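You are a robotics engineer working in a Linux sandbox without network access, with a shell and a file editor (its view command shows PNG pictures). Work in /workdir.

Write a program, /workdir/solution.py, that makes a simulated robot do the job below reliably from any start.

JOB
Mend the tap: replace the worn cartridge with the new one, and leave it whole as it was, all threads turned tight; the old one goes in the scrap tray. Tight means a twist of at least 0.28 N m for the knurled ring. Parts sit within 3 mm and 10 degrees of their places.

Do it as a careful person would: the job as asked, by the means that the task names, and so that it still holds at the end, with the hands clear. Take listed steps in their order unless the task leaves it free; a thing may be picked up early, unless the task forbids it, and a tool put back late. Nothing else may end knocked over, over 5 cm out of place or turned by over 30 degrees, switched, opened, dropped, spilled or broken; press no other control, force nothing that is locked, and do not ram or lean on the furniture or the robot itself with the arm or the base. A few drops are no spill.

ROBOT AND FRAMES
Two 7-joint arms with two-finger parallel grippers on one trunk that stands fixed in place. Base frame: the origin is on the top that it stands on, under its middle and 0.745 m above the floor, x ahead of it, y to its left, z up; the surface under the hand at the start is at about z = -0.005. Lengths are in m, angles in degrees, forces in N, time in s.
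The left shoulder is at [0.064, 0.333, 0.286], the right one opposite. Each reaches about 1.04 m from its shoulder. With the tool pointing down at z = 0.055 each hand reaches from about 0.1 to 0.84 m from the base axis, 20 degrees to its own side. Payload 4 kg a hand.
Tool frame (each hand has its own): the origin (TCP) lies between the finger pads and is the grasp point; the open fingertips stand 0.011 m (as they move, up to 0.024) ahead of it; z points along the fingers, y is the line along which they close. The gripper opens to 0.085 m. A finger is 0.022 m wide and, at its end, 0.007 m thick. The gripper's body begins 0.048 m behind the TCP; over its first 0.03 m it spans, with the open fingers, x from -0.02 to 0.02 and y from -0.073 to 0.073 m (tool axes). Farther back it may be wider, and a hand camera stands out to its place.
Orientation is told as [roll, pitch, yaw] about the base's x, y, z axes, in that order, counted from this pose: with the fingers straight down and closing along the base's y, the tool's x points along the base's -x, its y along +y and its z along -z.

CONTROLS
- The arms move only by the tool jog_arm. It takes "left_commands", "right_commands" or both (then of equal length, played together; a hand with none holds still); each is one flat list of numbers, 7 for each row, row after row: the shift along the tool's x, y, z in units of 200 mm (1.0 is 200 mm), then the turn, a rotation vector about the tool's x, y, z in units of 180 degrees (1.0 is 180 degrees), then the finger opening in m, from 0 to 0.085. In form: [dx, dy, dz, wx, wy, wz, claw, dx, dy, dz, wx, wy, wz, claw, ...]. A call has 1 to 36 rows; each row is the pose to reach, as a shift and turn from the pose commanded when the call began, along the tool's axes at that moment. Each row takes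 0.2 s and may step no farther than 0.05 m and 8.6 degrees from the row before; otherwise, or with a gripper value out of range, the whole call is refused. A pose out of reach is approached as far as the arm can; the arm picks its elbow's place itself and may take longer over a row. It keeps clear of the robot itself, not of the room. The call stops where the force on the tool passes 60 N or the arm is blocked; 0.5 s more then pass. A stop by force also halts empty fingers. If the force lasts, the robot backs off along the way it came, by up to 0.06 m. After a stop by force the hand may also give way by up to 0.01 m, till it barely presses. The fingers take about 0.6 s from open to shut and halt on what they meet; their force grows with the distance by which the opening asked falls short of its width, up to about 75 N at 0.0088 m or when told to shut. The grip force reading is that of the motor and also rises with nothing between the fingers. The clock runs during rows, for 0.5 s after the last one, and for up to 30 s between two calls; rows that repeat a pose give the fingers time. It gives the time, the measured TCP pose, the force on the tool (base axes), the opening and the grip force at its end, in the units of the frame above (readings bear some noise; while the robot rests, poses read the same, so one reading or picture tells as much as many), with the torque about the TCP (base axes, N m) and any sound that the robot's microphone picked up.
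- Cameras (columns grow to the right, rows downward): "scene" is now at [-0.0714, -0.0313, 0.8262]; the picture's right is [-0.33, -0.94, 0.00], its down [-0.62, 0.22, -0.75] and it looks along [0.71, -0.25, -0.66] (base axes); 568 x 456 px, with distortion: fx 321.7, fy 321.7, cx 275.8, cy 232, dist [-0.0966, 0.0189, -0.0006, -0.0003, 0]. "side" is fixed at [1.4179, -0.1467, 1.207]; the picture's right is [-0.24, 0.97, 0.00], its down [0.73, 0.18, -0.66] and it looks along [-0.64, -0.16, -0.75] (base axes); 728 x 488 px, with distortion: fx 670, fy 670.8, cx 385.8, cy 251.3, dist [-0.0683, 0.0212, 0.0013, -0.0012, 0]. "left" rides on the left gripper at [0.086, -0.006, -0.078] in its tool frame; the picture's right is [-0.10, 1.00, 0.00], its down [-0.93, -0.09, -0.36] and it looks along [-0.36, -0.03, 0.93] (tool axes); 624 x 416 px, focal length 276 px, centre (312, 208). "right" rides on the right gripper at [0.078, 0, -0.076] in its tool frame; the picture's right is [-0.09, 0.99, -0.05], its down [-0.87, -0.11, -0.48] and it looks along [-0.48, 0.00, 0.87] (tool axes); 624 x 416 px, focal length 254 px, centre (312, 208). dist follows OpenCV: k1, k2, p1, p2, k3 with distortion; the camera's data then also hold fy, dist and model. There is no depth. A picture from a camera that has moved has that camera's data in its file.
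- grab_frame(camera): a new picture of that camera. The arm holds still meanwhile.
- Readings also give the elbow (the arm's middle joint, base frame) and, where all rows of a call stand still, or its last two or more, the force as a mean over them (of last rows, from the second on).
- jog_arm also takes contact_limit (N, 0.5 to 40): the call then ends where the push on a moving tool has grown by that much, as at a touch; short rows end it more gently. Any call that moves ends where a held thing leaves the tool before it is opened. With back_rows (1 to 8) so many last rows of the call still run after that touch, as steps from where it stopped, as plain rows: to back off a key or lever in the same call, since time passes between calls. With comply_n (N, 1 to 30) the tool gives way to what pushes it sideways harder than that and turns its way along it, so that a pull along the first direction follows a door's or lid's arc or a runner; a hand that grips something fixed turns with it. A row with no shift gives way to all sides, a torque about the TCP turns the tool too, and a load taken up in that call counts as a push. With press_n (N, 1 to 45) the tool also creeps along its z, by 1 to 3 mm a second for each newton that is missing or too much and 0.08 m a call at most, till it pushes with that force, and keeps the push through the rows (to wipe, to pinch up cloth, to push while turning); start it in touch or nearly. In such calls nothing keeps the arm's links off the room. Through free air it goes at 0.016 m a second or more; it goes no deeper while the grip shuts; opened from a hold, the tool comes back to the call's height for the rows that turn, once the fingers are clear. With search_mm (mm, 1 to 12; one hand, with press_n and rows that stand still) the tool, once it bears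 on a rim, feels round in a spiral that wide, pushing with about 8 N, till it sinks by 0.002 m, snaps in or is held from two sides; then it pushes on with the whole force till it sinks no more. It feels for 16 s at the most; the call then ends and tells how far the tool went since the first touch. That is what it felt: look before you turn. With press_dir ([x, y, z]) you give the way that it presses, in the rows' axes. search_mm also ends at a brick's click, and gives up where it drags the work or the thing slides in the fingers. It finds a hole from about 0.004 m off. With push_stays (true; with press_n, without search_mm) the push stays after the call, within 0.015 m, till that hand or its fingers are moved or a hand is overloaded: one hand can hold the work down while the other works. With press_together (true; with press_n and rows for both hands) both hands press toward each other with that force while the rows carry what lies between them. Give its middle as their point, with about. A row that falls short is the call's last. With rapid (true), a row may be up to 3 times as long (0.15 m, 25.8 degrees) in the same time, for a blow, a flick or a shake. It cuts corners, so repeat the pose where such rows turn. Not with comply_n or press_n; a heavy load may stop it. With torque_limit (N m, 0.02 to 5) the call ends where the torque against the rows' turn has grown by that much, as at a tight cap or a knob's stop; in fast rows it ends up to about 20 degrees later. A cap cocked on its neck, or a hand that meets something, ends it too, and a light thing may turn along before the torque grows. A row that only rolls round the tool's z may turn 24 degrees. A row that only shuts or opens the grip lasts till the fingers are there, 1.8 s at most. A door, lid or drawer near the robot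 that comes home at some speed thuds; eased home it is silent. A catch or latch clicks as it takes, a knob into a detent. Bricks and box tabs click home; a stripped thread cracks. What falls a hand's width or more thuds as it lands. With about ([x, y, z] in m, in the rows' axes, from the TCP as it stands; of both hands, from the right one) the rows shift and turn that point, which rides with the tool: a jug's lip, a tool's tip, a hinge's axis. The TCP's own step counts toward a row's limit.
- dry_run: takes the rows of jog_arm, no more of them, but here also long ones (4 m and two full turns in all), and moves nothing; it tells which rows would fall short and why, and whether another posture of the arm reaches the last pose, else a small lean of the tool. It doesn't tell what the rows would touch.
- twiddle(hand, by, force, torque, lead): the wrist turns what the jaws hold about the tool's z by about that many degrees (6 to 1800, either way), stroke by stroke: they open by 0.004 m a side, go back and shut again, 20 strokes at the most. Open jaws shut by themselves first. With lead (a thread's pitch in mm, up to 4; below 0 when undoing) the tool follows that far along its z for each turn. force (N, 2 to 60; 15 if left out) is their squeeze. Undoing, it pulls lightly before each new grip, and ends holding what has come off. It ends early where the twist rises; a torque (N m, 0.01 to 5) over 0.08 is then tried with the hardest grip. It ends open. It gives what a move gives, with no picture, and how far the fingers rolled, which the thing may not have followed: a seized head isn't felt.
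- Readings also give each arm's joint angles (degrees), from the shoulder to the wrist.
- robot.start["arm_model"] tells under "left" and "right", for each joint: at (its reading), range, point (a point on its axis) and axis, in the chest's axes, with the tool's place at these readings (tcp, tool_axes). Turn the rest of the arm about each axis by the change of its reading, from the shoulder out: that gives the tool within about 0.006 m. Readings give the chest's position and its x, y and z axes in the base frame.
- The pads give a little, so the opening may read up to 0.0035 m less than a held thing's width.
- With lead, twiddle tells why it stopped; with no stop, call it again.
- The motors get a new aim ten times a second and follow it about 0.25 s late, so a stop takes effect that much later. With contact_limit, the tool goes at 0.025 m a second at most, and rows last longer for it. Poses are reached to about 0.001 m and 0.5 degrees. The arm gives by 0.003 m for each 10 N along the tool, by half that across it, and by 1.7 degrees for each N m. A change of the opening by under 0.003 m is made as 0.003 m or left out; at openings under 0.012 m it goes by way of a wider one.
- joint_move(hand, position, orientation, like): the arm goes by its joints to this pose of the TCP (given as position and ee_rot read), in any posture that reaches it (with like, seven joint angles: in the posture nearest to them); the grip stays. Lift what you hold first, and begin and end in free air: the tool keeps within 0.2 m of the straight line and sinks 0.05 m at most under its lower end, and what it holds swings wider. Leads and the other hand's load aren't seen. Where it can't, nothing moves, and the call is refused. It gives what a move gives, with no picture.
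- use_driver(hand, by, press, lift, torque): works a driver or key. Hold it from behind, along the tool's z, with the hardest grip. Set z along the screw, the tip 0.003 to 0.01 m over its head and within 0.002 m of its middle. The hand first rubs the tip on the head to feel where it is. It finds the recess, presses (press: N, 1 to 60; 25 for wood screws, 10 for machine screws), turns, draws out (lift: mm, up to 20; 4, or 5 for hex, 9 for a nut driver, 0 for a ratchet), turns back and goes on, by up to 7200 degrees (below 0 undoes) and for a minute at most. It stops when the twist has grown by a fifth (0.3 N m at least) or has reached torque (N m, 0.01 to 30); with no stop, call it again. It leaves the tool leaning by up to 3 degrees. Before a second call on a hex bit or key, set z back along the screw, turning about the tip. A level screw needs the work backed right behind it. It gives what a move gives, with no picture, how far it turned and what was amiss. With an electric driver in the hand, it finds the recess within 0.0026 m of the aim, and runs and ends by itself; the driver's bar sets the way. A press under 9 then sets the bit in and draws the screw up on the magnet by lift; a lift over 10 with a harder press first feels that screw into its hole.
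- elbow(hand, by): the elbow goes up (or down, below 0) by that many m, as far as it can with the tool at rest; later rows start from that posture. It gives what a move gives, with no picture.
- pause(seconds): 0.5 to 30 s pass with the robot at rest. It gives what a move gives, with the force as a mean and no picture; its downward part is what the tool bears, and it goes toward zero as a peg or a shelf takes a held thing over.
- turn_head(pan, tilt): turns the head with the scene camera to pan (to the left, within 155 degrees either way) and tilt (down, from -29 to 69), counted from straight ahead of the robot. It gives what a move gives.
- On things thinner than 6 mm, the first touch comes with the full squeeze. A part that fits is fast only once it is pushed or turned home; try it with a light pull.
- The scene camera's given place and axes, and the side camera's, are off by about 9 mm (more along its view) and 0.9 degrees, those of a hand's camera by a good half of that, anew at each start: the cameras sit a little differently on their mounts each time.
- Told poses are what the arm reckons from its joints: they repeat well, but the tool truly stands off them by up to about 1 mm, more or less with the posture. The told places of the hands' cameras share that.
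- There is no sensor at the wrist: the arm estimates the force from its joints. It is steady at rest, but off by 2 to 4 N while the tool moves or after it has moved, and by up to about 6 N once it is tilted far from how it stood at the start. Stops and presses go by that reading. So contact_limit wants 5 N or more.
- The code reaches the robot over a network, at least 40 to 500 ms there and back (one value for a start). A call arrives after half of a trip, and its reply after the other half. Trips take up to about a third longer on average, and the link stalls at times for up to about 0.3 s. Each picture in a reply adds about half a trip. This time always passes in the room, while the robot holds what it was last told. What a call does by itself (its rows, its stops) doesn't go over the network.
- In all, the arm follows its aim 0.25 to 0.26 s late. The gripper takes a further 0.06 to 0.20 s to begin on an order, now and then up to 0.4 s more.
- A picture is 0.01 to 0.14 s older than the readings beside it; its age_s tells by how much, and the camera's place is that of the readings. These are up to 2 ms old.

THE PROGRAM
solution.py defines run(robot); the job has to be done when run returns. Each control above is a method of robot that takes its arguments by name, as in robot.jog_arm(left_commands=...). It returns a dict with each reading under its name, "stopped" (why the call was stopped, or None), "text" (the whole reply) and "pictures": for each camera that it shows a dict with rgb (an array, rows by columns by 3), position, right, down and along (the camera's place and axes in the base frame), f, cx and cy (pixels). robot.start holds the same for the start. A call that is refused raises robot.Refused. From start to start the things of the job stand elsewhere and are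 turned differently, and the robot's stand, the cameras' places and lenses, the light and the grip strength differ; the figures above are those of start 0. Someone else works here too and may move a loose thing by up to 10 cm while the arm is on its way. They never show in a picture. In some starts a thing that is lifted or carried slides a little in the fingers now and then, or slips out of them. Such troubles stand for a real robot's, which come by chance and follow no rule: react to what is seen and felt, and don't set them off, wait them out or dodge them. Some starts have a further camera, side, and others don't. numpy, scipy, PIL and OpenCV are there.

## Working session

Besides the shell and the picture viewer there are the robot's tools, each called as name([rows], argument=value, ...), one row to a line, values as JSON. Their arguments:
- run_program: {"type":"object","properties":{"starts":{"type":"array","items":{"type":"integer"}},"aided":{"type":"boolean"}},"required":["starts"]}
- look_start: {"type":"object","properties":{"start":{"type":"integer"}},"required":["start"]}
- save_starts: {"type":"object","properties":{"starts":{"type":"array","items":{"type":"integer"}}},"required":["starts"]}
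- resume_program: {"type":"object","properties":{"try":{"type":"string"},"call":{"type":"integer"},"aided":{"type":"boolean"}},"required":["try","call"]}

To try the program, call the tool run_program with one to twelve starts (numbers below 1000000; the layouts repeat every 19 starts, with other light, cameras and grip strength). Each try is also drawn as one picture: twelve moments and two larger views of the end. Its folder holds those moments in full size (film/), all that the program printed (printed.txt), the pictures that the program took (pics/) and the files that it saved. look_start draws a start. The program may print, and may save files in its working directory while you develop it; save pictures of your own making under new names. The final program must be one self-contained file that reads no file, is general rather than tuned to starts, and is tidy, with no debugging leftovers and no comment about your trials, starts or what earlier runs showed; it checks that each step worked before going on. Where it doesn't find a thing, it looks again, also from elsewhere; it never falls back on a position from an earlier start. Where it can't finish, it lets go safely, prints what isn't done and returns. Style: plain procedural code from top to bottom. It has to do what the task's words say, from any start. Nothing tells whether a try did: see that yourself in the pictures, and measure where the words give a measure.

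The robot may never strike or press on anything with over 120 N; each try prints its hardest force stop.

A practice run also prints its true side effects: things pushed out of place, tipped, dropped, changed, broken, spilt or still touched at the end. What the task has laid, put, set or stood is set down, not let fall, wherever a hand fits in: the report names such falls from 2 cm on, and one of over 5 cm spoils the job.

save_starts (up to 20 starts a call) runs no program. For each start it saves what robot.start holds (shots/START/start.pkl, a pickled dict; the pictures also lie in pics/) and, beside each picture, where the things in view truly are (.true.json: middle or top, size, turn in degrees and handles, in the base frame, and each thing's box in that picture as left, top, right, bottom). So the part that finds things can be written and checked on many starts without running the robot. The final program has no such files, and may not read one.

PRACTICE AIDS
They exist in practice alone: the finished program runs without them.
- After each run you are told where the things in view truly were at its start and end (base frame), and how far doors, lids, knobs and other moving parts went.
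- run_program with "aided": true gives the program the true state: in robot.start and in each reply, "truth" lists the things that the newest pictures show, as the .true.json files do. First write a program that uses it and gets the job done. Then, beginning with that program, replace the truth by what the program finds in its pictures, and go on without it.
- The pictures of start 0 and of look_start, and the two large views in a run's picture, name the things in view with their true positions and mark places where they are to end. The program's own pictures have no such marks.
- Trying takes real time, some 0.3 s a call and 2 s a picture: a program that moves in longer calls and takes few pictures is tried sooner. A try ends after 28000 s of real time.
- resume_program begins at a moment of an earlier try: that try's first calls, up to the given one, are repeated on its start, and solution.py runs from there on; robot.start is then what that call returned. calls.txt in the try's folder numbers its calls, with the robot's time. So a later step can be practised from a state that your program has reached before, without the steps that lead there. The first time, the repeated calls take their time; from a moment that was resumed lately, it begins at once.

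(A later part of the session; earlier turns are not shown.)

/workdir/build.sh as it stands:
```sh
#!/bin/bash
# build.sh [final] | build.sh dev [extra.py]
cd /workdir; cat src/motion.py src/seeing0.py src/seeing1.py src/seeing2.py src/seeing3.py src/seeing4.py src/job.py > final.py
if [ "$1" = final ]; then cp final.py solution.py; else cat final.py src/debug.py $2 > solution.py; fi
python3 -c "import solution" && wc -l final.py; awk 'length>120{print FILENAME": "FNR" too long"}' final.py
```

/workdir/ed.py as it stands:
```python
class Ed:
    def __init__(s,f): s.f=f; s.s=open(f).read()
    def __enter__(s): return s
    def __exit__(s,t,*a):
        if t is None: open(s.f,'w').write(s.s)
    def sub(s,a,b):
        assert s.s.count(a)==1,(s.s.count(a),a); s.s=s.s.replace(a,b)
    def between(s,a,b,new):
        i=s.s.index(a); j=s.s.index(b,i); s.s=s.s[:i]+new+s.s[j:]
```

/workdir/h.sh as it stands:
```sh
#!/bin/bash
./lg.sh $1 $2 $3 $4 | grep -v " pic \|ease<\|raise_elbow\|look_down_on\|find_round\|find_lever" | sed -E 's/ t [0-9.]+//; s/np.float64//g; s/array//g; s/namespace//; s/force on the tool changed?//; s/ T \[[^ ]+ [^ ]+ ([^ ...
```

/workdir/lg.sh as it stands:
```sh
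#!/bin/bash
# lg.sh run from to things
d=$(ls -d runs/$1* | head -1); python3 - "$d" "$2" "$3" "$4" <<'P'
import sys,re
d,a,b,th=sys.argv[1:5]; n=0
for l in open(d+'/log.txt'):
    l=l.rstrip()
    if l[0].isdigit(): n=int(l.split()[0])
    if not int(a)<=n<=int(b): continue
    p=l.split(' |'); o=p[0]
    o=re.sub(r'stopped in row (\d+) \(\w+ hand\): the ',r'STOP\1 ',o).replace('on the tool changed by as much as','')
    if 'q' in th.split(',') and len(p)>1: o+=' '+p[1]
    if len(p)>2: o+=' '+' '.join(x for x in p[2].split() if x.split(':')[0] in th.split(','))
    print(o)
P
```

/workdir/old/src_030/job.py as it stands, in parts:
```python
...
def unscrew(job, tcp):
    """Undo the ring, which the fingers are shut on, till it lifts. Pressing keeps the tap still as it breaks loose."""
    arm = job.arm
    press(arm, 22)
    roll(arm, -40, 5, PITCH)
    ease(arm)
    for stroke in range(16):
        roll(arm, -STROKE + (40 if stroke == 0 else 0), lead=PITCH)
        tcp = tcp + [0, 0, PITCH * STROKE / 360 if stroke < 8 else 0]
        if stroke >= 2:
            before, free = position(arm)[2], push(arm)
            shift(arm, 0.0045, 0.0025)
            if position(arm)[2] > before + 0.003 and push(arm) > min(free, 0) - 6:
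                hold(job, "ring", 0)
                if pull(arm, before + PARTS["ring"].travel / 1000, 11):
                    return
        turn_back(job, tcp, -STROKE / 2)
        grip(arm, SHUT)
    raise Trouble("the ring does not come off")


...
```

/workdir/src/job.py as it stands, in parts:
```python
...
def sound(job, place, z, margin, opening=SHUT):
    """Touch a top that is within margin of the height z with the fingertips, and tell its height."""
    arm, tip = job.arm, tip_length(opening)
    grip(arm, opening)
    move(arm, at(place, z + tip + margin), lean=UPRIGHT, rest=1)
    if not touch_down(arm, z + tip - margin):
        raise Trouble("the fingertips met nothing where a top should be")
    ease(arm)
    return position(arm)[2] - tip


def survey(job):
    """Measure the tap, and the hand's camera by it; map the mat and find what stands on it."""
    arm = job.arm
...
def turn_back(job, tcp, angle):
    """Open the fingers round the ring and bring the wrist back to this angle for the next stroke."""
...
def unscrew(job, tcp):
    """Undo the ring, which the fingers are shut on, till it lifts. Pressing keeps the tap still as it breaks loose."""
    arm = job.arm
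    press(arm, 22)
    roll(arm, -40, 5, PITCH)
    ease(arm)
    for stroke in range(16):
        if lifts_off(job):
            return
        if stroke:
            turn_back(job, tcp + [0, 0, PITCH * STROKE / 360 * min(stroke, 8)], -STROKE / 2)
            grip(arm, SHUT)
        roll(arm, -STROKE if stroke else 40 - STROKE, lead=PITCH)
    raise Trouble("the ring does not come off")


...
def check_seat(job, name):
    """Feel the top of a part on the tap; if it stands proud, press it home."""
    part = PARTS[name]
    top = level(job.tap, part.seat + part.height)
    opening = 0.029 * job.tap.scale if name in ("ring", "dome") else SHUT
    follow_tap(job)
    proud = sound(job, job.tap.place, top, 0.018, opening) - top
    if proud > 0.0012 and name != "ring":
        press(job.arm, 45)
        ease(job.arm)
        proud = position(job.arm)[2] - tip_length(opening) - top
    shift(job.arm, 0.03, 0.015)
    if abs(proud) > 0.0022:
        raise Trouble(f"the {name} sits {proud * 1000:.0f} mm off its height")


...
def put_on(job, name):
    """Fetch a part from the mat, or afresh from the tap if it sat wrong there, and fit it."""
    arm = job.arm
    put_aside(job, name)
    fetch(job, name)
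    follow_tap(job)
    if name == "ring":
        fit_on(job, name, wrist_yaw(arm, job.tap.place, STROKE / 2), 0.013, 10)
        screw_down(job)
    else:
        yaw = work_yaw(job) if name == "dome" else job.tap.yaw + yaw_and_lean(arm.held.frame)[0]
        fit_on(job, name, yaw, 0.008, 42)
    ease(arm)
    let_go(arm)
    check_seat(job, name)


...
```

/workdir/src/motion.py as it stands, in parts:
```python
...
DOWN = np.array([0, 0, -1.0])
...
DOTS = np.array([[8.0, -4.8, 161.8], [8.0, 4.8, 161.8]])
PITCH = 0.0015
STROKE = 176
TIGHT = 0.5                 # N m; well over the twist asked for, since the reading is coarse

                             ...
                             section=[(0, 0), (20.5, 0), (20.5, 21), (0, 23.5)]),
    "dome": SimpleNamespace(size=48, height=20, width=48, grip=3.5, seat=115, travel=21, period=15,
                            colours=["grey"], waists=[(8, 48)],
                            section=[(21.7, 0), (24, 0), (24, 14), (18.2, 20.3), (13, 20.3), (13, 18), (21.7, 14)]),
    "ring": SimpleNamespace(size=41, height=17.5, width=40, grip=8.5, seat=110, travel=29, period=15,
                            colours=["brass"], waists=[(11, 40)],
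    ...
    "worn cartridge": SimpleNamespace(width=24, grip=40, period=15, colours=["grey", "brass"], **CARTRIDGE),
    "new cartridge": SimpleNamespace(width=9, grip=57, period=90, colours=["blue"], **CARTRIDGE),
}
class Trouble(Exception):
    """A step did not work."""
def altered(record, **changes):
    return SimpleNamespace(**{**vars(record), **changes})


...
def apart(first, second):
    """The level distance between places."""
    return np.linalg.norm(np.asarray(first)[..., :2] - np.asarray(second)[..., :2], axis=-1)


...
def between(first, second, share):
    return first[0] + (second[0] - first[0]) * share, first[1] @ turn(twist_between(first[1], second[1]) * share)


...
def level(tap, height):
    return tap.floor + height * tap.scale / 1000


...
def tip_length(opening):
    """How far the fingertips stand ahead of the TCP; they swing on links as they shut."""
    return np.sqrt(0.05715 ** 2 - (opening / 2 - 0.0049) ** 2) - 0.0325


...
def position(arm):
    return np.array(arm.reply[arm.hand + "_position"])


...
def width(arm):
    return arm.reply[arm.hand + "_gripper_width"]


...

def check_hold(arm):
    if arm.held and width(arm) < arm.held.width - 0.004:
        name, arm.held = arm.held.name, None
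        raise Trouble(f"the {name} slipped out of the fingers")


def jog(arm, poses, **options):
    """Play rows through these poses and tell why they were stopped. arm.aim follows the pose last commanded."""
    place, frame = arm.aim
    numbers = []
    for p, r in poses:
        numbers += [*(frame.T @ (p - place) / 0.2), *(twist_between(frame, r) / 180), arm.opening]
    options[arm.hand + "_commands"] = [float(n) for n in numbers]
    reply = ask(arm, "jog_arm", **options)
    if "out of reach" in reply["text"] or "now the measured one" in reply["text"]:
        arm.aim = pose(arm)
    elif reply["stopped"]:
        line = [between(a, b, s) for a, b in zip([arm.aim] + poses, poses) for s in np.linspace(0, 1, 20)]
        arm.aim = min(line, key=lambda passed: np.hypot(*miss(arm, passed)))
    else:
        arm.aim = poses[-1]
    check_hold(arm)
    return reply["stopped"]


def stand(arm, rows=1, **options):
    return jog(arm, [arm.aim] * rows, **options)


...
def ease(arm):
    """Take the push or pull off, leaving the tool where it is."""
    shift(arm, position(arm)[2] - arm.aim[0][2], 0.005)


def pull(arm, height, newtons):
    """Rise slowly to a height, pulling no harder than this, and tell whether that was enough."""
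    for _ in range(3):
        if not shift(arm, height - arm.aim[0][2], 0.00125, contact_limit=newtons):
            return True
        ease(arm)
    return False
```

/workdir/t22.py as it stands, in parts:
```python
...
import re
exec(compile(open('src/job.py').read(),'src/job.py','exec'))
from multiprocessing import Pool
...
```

```bash
cd /workdir && python3 - <<'E'
from ed import Ed
with Ed('src/motion.py') as e:
    e.sub('''PITCH = 0.0015
''','''PITCH = 0.0015
THREAD = 5.5                # how far the ring sinks from its seat as it is screwed down
''')
    e.sub('width=40, grip=8.5, seat=110, travel=29','width=40, grip=3, seat=115.5, travel=24')
    e.sub('width=48, grip=3.5,','width=48, grip=2.5,')
    e.sub('width=9, grip=57','width=9, grip=55')
    e.between('def check_hold(','def jog(','''def check_hold(arm):
    """Fingers that shut further have lost their load, unless they have caught it higher up, where it is thinner."""
    grasp = arm.held
    if grasp and width(arm) < grasp.width - 0.004:
        arm.held = None
        stand(arm, 3)
        if width(arm) > 0.004:
            arm.held = altered(grasp, width=width(arm), place=grasp.place - 0.02 * grasp.frame[:, 2])
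        raise Trouble(f"the {grasp.name} slipped")


''')
with Ed('src/job.py') as e:
    e.sub('turn_back(job, tcp + [0, 0, PITCH * STROKE / 360 * min(stroke, 8)], -STROKE / 2)','turn_back(job, tcp, -STROKE / 2)')
    e.sub('top = level(job.tap, part.seat + part.height)','top = level(job.tap, part.seat + part.height - THREAD * (name == "ring"))')
    e.sub('STROKE / 2), 0.013, 10)','STROKE / 2), 0.01, 10)')
    e.sub('''    ease(arm)
    if arm.held and pull(arm,''','''    ease(arm)
    tips = position(arm) + DOWN * tip_length(width(arm))
    on_stem = apart(tips, job.tap.place) < 0.02 and tips[2] < level(job.tap, 152) and width(arm) < 0.03
    if arm.held and on_stem and "cartridge" not in arm.held.name:
        arm.held = None
    if arm.held and pull(arm,''')
E
grep -n "def get_clear" -A18 src/job.py; for s in 10 31 96; do ./h.sh 031_start$s 1 600 knur | sed -n '/STAGE screw/,/screw_down/p' | grep "fit_on\|screw_down" | tail -5; done
```

```text
852:def get_clear(job):
853-    """After trouble: stand what the hand holds on the mat, let go of what is fast, and take both hands away."""
854-    arm = job.arm
855-    release_tap(job)
856-    ease(arm)
857-    tips = position(arm) + DOWN * tip_length(width(arm))
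858-    on_stem = apart(tips, job.tap.place) < 0.02 and tips[2] < level(job.tap, 152) and width(arm) < 0.03
859-    if arm.held and on_stem and "cartridge" not in arm.held.name:
860-        arm.held = None
861-    if arm.held and pull(arm, min(arm.aim[0][2] + 0.045, job.tap.floor + CLEAR_OF_TAP), 11):
862-        park(job)
863-    elif arm.opening < WIDE:
864-        grip(arm, width(arm) + 0.012)
865-    rise(job)
866-
867-
868-def give_up(job):
869-    """Set down what the hand still holds, right where it is."""
870-    if job.arm.held:
320 move<move_exactly<fit_on [496.5 -95.1 169.7] [-0.1 -0.2 -64.0] F [2.2 0.4 0.5] T0.11 w 40.0   knur:497,-96,147/-103/0
321 move<move_exactly<fit_on [496.6 -96.0 169.5] [-0.1 -0.2 -63.5] F [1.8 0.4 0.0] T0.12 w 40.0   knur:497,-97,147/-103/0
322 move<move_exactly<fit_on [496.6 -95.1 169.2] [0.1 0.3 -63.5] F [1.0 -0.1 0.1] T0.02 w 40.0   knur:497,-96,147/-103/0
325 slide<press<fit_on [497.2 -95.6 142.2] [0.0 0.3 -63.5] F [-0.2 -2.6 8.2] T0.17 w 40.0   knur:498,-96,119/-103/0
326 roll<screw_down<put_on [497.4 -96.3 141.2] [-0.1 -0.1 120.4] F [0.8 -2.3 10.3] T0.22 w 40.0   knur:498,-96,119/81/0
249 move<move_exactly<fit_on [543.1 34.6 183.3] [-0.1 0.1 -123.6] F [0.2 -0.4 0.3] T0.01 w 41.3   knur:543,35,161/55/0
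250 move<move_exactly<fit_on [542.1 34.2 183.2] [-0.1 0.1 -123.6] F [-0.5 -0.1 0.0] T-0.01 w 41.3   knur:542,35,161/55/0
253 slide<press<fit_on [542.4 33.8 154.2] [0.0 -0.1 -123.3] F [-1.9 1.1 7.3] T-0.01 w 41.3   knur:542,34,132/56/0
254 slide<press<fit_on [542.4 33.8 154.2] [0.0 -0.1 -123.3] F [-2.4 1.3 8.9] T0.0 w 41.3   knur:542,34,131/56/0
255 roll<screw_down<put_on [542.5 34.1 153.1] [-0.1 0.0 61.0] F [-1.1 3.4 9.1] T-0.02 w 41.3   knur:542,34,131/-120/0
247 move<fit_on<put_on [603.0 -332.9 222.9] [0.0 -0.1 -99.8] F [-2.9 1.7 -0.4] T-0.05 w 40.0   knur:603,-334,201/56/0
248 move<fit_on<put_on [603.2 -332.4 222.7] [0.1 0.0 -92.2] F [-3.6 -0.2 0.5] T-0.05 w 40.0   knur:603,-333,201/64/0
249 move<move_exactly<fit_on [603.2 -332.6 168.8] [0.1 -0.1 -92.3] F [0.8 2.3 -1.1] T0.05 w 40.0   knur:603,-333,147/64/0
252 slide<press<fit_on [603.6 -332.2 139.4] [-0.1 0.0 -92.3] F [-3.2 0.0 8.7] T-0.04 w 40.0   knur:603,-332,117/63/0
253 roll<screw_down<put_on [603.4 -333.2 138.3] [-0.4 0.0 92.1] F [-4.0 -0.6 6.5] T0.01 w 39.7   knur:603,-332,116/-116/0
```

```bash
cd /workdir && ./build.sh dev
```

```text
1852 final.py
```

run_program(starts=[90,92,95,97,98,99,100,101,102,103,104,108], aided=true)

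```text
start 90: the program ran to its end; ended at 865 s after 432 calls; force stops 0; side effects: none; picture: runs/036_start90/film.png
truly, at the start (base frame, m): new cartridge middle [0.609, 0.098, 0.035], turned 101.0 degrees; chrome dome middle [0.496, -0.106, 0.118], turned 70.0 degrees; tap lever middle [0.524, -0.116, 0.143], turned 70.0 degrees; scrap tray top [0.506, 0.113, 0.006], turned -41.0 degrees; scrap tray middle [0.506, 0.113, 0.012], turned -41.0 degrees; tap leaflet middle [0.224, -0.014, 0.129], turned 74.0 degrees; mixer tap middle [0.527, -0.117, 0.055], turned 70.0 degrees
truly, at the end (base frame, m): new cartridge middle [0.497, -0.107, 0.109], turned 69.0 degrees; chrome dome middle [0.496, -0.107, 0.118], turned -158.0 degrees; tap lever middle [0.524, -0.117, 0.143], turned 70.0 degrees; worn cartridge middle [0.507, 0.116, 0.039], turned -140.0 degrees; scrap tray top [0.507, 0.113, 0.006], turned -41.0 degrees; mixer tap middle [0.526, -0.119, 0.055], turned 69.0 degrees; tap repair board middle [0.531, -0.143, -0.001], turned 77.0 degrees; tap leaflet middle [0.224, -0.014, 0.129], turned 74.0 degrees; scrap tray middle [0.507, 0.113, 0.012], turned -41.0 degrees
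The tap is mended, and the worn cartridge is in the tray. [432]

start 92: the program ran to its end; ended at 1048 s after 491 calls; force stops 0; side effects: none; picture: runs/036_start92/film.png
truly, at the start (base frame, m): new cartridge middle [0.343, 0.23, 0.038], turned 81.0 degrees; chrome dome middle [0.437, 0.253, 0.129], turned 117.0 degrees; tap lever middle [0.466, 0.268, 0.157], turned 117.0 degrees; scrap tray top [0.336, 0.45, 0.005], turned 19.0 degrees; tap leaflet middle [0.212, 0.058, 0.131], turned 115.0 degrees; scrap tray middle [0.336, 0.45, 0.012], turned 19.0 degrees; mixer tap middle [0.469, 0.269, 0.06], turned 117.0 degrees; tap repair board middle [0.477, 0.255, -0.002], turned 126.0 degrees
truly, at the end (base frame, m): new cartridge middle [0.439, 0.254, 0.119], turned 121.0 degrees; chrome dome middle [0.438, 0.254, 0.129], turned 69.0 degrees; tap lever middle [0.467, 0.269, 0.157], turned 117.0 degrees; worn cartridge middle [0.335, 0.448, 0.042], turned 21.0 degrees; scrap tray top [0.336, 0.451, 0.005], turned 19.0 degrees; mixer tap middle [0.47, 0.27, 0.06], turned 117.0 degrees; tap repair board middle [0.478, 0.256, -0.002], turned 126.0 degrees; scrap tray middle [0.336, 0.451, 0.012], turned 19.0 degrees; tap leaflet middle [0.212, 0.058, 0.131], turned 115.0 degrees
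The tap is mended, and the worn cartridge is in the tray. [491]

start 95: the program ran to its end; ended at 1027 s after 540 calls; force stops 0; side effects: none; picture: runs/036_start95/film.png
truly, at the start (base frame, m): new cartridge middle [0.829, -0.392, 0.038], turned -100.0 degrees; chrome dome middle [0.607, -0.399, 0.127], turned 46.0 degrees; tap lever middle [0.63, -0.421, 0.154], turned 46.0 degrees; scrap tray top [0.767, -0.267, 0.006], turned 38.0 degrees; tap leaflet middle [0.436, -0.155, 0.131], turned 56.0 degrees
truly, at the end (base frame, m): new cartridge middle [0.608, -0.4, 0.117], turned 47.0 degrees; chrome dome middle [0.607, -0.399, 0.127], turned -164.0 degrees; tap lever middle [0.631, -0.421, 0.154], turned 46.0 degrees; worn cartridge middle [0.768, -0.266, 0.042], turned -176.0 degrees; scrap tray top [0.768, -0.268, 0.006], turned 38.0 degrees; mixer tap middle [0.632, -0.423, 0.06], turned 46.0 degrees; tap repair board middle [0.636, -0.44, -0.001], turned 51.0 degrees; scrap tray middle [0.768, -0.268, 0.013], turned 38.0 degrees; tap leaflet middle [0.436, -0.155, 0.131], turned 56.0 degrees
Trying to take the lever off: the lever does not stand where it was put. [88]
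Trying to put the lever on: the lever slipped. [452]
The tap is mended, and the worn cartridge is in the tray. [540]

start 97: the program ran to its end; ended at 812 s after 460 calls; force stops 0; side effects: none; picture: runs/036_start97/film.png
truly, at the start (base frame, m): new cartridge middle [0.576, 0.22, 0.039], turned 103.0 degrees; chrome dome middle [0.423, -0.022, 0.123], turned 100.0 degrees; tap lever middle [0.453, -0.017, 0.148], turned 100.0 degrees; scrap tray top [0.356, 0.231, 0.009], turned 79.0 degrees; tap leaflet middle [0.154, 0.057, 0.121], turned 91.0 degrees; scrap tray middle [0.356, 0.231, 0.016], turned 79.0 degrees; mixer tap middle [0.456, -0.016, 0.059], turned 100.0 degrees; tap repair board middle [0.455, -0.016, 0.002], turned 90.0 degrees
truly, at the end (base frame, m): new cartridge middle [0.425, -0.023, 0.113], turned 100.0 degrees; chrome dome middle [0.424, -0.023, 0.123], turned 93.0 degrees; tap lever middle [0.454, -0.018, 0.148], turned 100.0 degrees; worn cartridge middle [0.357, 0.229, 0.043], turned -8.0 degrees; scrap tray top [0.357, 0.231, 0.009], turned 79.0 degrees; mixer tap middle [0.456, -0.017, 0.059], turned 100.0 degrees; tap repair board middle [0.456, -0.017, 0.002], turned 90.0 degrees; tap leaflet middle [0.154, 0.057, 0.121], turned 91.0 degrees; scrap tray middle [0.357, 0.231, 0.016], turned 79.0 degrees
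The tap is mended, and the worn cartridge is in the tray. [460]

start 98: the program ran to its end; ended at 761 s after 444 calls; force stops 0; side effects: none; picture: runs/036_start98/film.png
truly, at the start (base frame, m): new cartridge middle [0.658, -0.179, 0.038], turned 135.0 degrees; chrome dome middle [0.405, -0.3, 0.125], turned 41.0 degrees; tap lever middle [0.425, -0.324, 0.151], turned 41.0 degrees; scrap tray top [0.556, -0.153, 0.007], turned 35.0 degrees; tap leaflet middle [0.303, -0.08, 0.128], turned 34.0 degrees; scrap tray middle [0.556, -0.153, 0.014], turned 35.0 degrees; mixer tap middle [0.427, -0.326, 0.059], turned 41.0 degrees; tap repair board middle [0.415, -0.35, 0.0], turned 37.0 degrees
truly, at the end (base frame, m): new cartridge middle [0.407, -0.302, 0.115], turned 41.0 degrees; chrome dome middle [0.406, -0.301, 0.125], turned 162.0 degrees; tap lever middle [0.426, -0.325, 0.151], turned 41.0 degrees; worn cartridge middle [0.556, -0.151, 0.042], turned -169.0 degrees; scrap tray top [0.556, -0.153, 0.007], turned 35.0 degrees; mixer tap middle [0.428, -0.327, 0.059], turned 41.0 degrees; tap repair board middle [0.416, -0.35, 0.0], turned 37.0 degrees; tap leaflet middle [0.303, -0.08, 0.128], turned 34.0 degrees; scrap tray middle [0.556, -0.153, 0.014], turned 35.0 degrees
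The tap is mended, and the worn cartridge is in the tray. [444]

start 99: the program ran to its end; ended at 747 s after 435 calls; force stops 0; side effects: none; picture: runs/036_start99/film.png
truly, at the start (base frame, m): new cartridge middle [0.748, -0.273, 0.037], turned 46.0 degrees; chrome dome middle [0.561, -0.305, 0.122], turned 45.0 degrees; tap lever middle [0.583, -0.327, 0.148], turned 45.0 degrees; scrap tray top [0.748, -0.139, 0.007], turned 62.0 degrees; tap leaflet middle [0.348, -0.044, 0.138], turned 61.0 degrees
truly, at the end (base frame, m): new cartridge middle [0.565, -0.308, 0.112], turned 44.0 degrees; chrome dome middle [0.564, -0.307, 0.122], turned 177.0 degrees; tap lever middle [0.585, -0.329, 0.148], turned 45.0 degrees; worn cartridge middle [0.751, -0.137, 0.041], turned -165.0 degrees; scrap tray top [0.749, -0.14, 0.007], turned 62.0 degrees; mixer tap middle [0.587, -0.331, 0.057], turned 44.0 degrees; tap repair board middle [0.567, -0.348, -0.001], turned 48.0 degrees; tap leaflet middle [0.348, -0.044, 0.138], turned 61.0 degrees; scrap tray middle [0.749, -0.14, 0.014], turned 62.0 degrees
The tap is mended, and the worn cartridge is in the tray. [435]

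start 100: the program ran to its end; ended at 839 s after 473 calls; force stops 0; side effects: none; picture: runs/036_start100/film.png
truly, at the start (base frame, m): new cartridge middle [0.603, 0.009, 0.032], turned 114.0 degrees; chrome dome middle [0.506, -0.113, 0.121], turned 78.0 degrees; tap lever middle [0.537, -0.12, 0.147], turned 78.0 degrees; scrap tray top [0.515, 0.108, 0.0], turned -75.0 degrees; tap leaflet middle [0.232, 0.046, 0.127], turned 68.0 degrees; mixer tap middle [0.54, -0.121, 0.054], turned 78.0 degrees; tap repair board middle [0.547, -0.139, -0.007], turned 76.0 degrees
truly, at the end (base frame, m): new cartridge middle [0.509, -0.114, 0.11], turned 77.0 degrees; chrome dome middle [0.508, -0.113, 0.121], turned -154.0 degrees; tap lever middle [0.539, -0.12, 0.147], turned 78.0 degrees; worn cartridge middle [0.515, 0.11, 0.036], turned -139.0 degrees; scrap tray top [0.515, 0.108, 0.0], turned -75.0 degrees; mixer tap middle [0.541, -0.121, 0.054], turned 78.0 degrees; tap repair board middle [0.548, -0.139, -0.007], turned 76.0 degrees; scrap tray middle [0.515, 0.108, 0.007], turned -75.0 degrees; tap leaflet middle [0.232, 0.046, 0.127], turned 68.0 degrees
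The tap is mended, and the worn cartridge is in the tray. [473]

start 101: the program ran to its end; ended at 707 s after 419 calls; force stops 0; side effects: none; picture: runs/036_start101/film.png
truly, at the start (base frame, m): new cartridge middle [0.664, -0.264, 0.041], turned 91.0 degrees; chrome dome middle [0.414, -0.356, 0.132], turned 45.0 degrees; tap lever middle [0.438, -0.379, 0.16], turned 45.0 degrees; scrap tray top [0.589, -0.134, 0.008], turned 139.0 degrees; tap leaflet middle [0.258, -0.067, 0.125], turned 62.0 degrees; mixer tap middle [0.439, -0.381, 0.063], turned 45.0 degrees
truly, at the end (base frame, m): new cartridge middle [0.416, -0.358, 0.122], turned 45.0 degrees; chrome dome middle [0.415, -0.357, 0.132], turned 172.0 degrees; tap lever middle [0.438, -0.38, 0.16], turned 45.0 degrees; worn cartridge middle [0.59, -0.133, 0.045], turned -159.0 degrees; scrap tray top [0.589, -0.135, 0.008], turned 139.0 degrees; mixer tap middle [0.44, -0.382, 0.063], turned 45.0 degrees; tap repair board middle [0.454, -0.366, 0.0], turned 44.0 degrees; tap leaflet middle [0.258, -0.067, 0.125], turned 62.0 degrees; scrap tray middle [0.589, -0.135, 0.015], turned 139.0 degrees
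The tap is mended, and the worn cartridge is in the tray. [419]

start 102: the program ran to its end; ended at 828 s after 512 calls; force stops 0; side effects: none; picture: runs/036_start102/film.png
truly, at the start (base frame, m): new cartridge middle [0.417, 0.47, 0.041], turned 71.0 degrees; chrome dome middle [0.405, 0.245, 0.125], turned 123.0 degrees; tap lever middle [0.43, 0.262, 0.15], turned 123.0 degrees; scrap tray top [0.223, 0.402, 0.01], turned -120.0 degrees; tap leaflet middle [0.264, 0.022, 0.128], turned 130.0 degrees; mixer tap middle [0.432, 0.263, 0.061], turned 123.0 degrees; scrap tray middle [0.223, 0.402, 0.017], turned -120.0 degrees
truly, at the end (base frame, m): new cartridge middle [0.407, 0.246, 0.115], turned 123.0 degrees; chrome dome middle [0.406, 0.246, 0.125], turned 84.0 degrees; tap lever middle [0.432, 0.262, 0.15], turned 123.0 degrees; worn cartridge middle [0.219, 0.4, 0.044], turned 25.0 degrees; scrap tray top [0.223, 0.402, 0.01], turned -120.0 degrees; mixer tap middle [0.434, 0.264, 0.061], turned 123.0 degrees; tap repair board middle [0.464, 0.263, 0.003], turned 132.0 degrees; scrap tray middle [0.223, 0.402, 0.017], turned -120.0 degrees; tap leaflet middle [0.264, 0.022, 0.128], turned 130.0 degrees
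The tap is mended, and the worn cartridge is in the tray. [512]

start 103: the program ran to its end; ended at 763 s after 424 calls; force stops 0; side effects: none; picture: runs/036_start103/film.png
truly, at the start (base frame, m): new cartridge middle [0.68, 0.117, 0.042], turned 131.0 degrees; chrome dome middle [0.446, -0.078, 0.13], turned 80.0 degrees; tap lever middle [0.478, -0.083, 0.156], turned 80.0 degrees; scrap tray top [0.538, 0.115, 0.01], turned -120.0 degrees; mixer tap middle [0.48, -0.084, 0.063], turned 80.0 degrees; tap leaflet middle [0.193, 0.039, 0.131], turned 83.0 degrees; tap repair board middle [0.508, -0.079, 0.003], turned 79.0 degrees
truly, at the end (base frame, m): new cartridge middle [0.448, -0.078, 0.12], turned 80.0 degrees; chrome dome middle [0.446, -0.078, 0.13], turned 35.0 degrees; tap lever middle [0.478, -0.084, 0.156], turned 80.0 degrees; worn cartridge middle [0.536, 0.114, 0.046], turned -22.0 degrees; scrap tray top [0.538, 0.115, 0.01], turned -120.0 degrees; mixer tap middle [0.48, -0.084, 0.063], turned 80.0 degrees; tap repair board middle [0.509, -0.079, 0.003], turned 79.0 degrees; scrap tray middle [0.538, 0.115, 0.017], turned -120.0 degrees; tap leaflet middle [0.193, 0.039, 0.131], turned 83.0 degrees
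The tap is mended, and the worn cartridge is in the tray. [424]

start 104: the program ran to its end; ended at 1185 s after 595 calls; force stops 0; side effects: none; picture: runs/036_start104/film.png
truly, at the start (base frame, m): new cartridge middle [0.621, -0.219, 0.035], turned 168.0 degrees; chrome dome middle [0.423, -0.25, 0.124], turned 41.0 degrees; tap lever middle [0.444, -0.274, 0.15], turned 41.0 degrees; scrap tray top [0.539, -0.024, 0.003], turned -149.0 degrees; mixer tap middle [0.445, -0.276, 0.056], turned 41.0 degrees; tap repair board middle [0.459, -0.292, -0.004], turned 52.0 degrees; tap leaflet middle [0.205, -0.072, 0.124], turned 62.0 degrees
truly, at the end (base frame, m): new cartridge middle [0.425, -0.25, 0.113], turned 41.0 degrees; chrome dome middle [0.424, -0.249, 0.124], turned 150.0 degrees; tap lever middle [0.445, -0.274, 0.15], turned 41.0 degrees; worn cartridge middle [0.54, -0.021, 0.039], turned -167.0 degrees; scrap tray top [0.54, -0.024, 0.003], turned -149.0 degrees; mixer tap middle [0.447, -0.276, 0.056], turned 41.0 degrees; tap repair board middle [0.46, -0.292, -0.004], turned 52.0 degrees; tap leaflet middle [0.205, -0.072, 0.124], turned 62.0 degrees; scrap tray middle [0.54, -0.024, 0.01], turned -149.0 degrees
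Trying to take the lever off: the lever slipped. [48]
The tap is mended, and the worn cartridge is in the tray. [595]

start 108: the program ran to its end; ended at 1437 s after 747 calls; force stops 0; side effects: none; picture: runs/036_start108/film.png
truly, at the start (base frame, m): new cartridge middle [0.574, -0.083, 0.039], turned -48.0 degrees; chrome dome middle [0.45, -0.254, 0.122], turned 57.0 degrees; tap lever middle [0.475, -0.27, 0.147], turned 57.0 degrees; scrap tray top [0.71, -0.075, 0.01], turned -13.0 degrees; mixer tap middle [0.477, -0.271, 0.059], turned 57.0 degrees; tap leaflet middle [0.252, -0.028, 0.124], turned 66.0 degrees; tap repair board middle [0.497, -0.278, 0.003], turned 53.0 degrees
truly, at the end (base frame, m): new cartridge middle [0.509, -0.095, 0.039], turned -52.0 degrees; knurled ring middle [0.645, -0.204, 0.014], turned 15.0 degrees; chrome dome middle [0.379, -0.516, 0.015], turned 147.0 degrees; tap lever middle [0.434, -0.443, 0.019], turned 57.0 degrees; worn cartridge middle [0.712, -0.073, 0.043], turned -159.0 degrees; scrap tray top [0.711, -0.076, 0.01], turned -13.0 degrees; mixer tap middle [0.477, -0.274, 0.059], turned 56.0 degrees; tap repair board middle [0.498, -0.279, 0.003], turned 53.0 degrees
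Trying to put the new cartridge in: the new cartridge is not to be found. [280]
Trying to put the new cartridge in: the new cartridge is not to be found. [392]
Trying to put the new cartridge in: the new cartridge is not to be found. [479]
Trying to put the new cartridge in: the new cartridge is not to be found. [568]
Trying to put the new cartridge in: the new cartridge is not to be found. [657]
Trying to put the new cartridge in: the new cartridge is not to be found. [746]
Not done: put the new cartridge in; screw the ring tight; put the dome on; put the lever on; check the whole tap. [747]
```

```bash
cd /workdir && ls && cat build.sh && wc -l src/*.py && cat h.sh && ls runs 2>/dev/null | tail -30
```

```text
build.sh
dev.py
e1.py
e2.py
e3.py
e4.py
e5.py
e6.py
e7.py
ed.py
final.py
g.sh
h.sh
lg.sh
lib0.py
mkres.py
mont.py
old
pics
pm.py
pv.py
runs
shots
sm.py
solution.py
src
start0
t1.py
t10.py
t11.py
t12.py
t13.py
t14.py
t15.py
t16.py
t17.py
t18.py
t19.py
t2.py
t20.py
t21.py
t22.py
t23.py
t24.py
t25.py
t26.py
t27.py
t28.py
t29.py
t3.py
t4.py
t5.py
t6.py
t7.py
t8.py
t9.py
tmp
#!/bin/bash
# build.sh [final] | build.sh dev [extra.py]
cd /workdir; cat src/motion.py src/seeing0.py src/seeing1.py src/seeing2.py src/seeing3.py src/seeing4.py src/job.py > final.py
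if [ "$1" = final ]; then cp final.py solution.py; else cat final.py src/debug.py $2 > solution.py; fi
python3 -c "import solution" && wc -l final.py; awk 'length>120{print FILENAME": "FNR" too long"}' final.py
   67 src/debug.py
  920 src/job.py
  461 src/motion.py
   42 src/seeing0.py
   51 src/seeing1.py
  110 src/seeing2.py
  136 src/seeing3.py
  132 src/seeing4.py
 1919 total
#!/bin/bash
./lg.sh $1 $2 $3 $4 | grep -v " pic \|ease<\|raise_elbow\|look_down_on\|find_round\|find_lever" | sed -E 's/ t [0-9.]+//; s/np.float64//g; s/array//g; s/namespace//; s/force on the tool changed?//; s/ T \[[^ ]+ [^ ]+ ([^]]+)\]/ T\1/; s/([0-9]\.[0-9]{4})[0-9]+/\1/g' | sed "s/ *{'stops so far': [0-9]*}//" | cut -c1-${5:-185}
030_start83
030_start87
031_start10
031_start23
031_start31
031_start38
031_start87
031_start90
031_start91
031_start92
031_start93
031_start94
031_start95
031_start96
032_start90
033_start90
034_start90
035_start90
036_start100
036_start101
036_start102
036_start103
036_start104
036_start108
036_start90
036_start92
036_start95
036_start97
036_start98
036_start99
```

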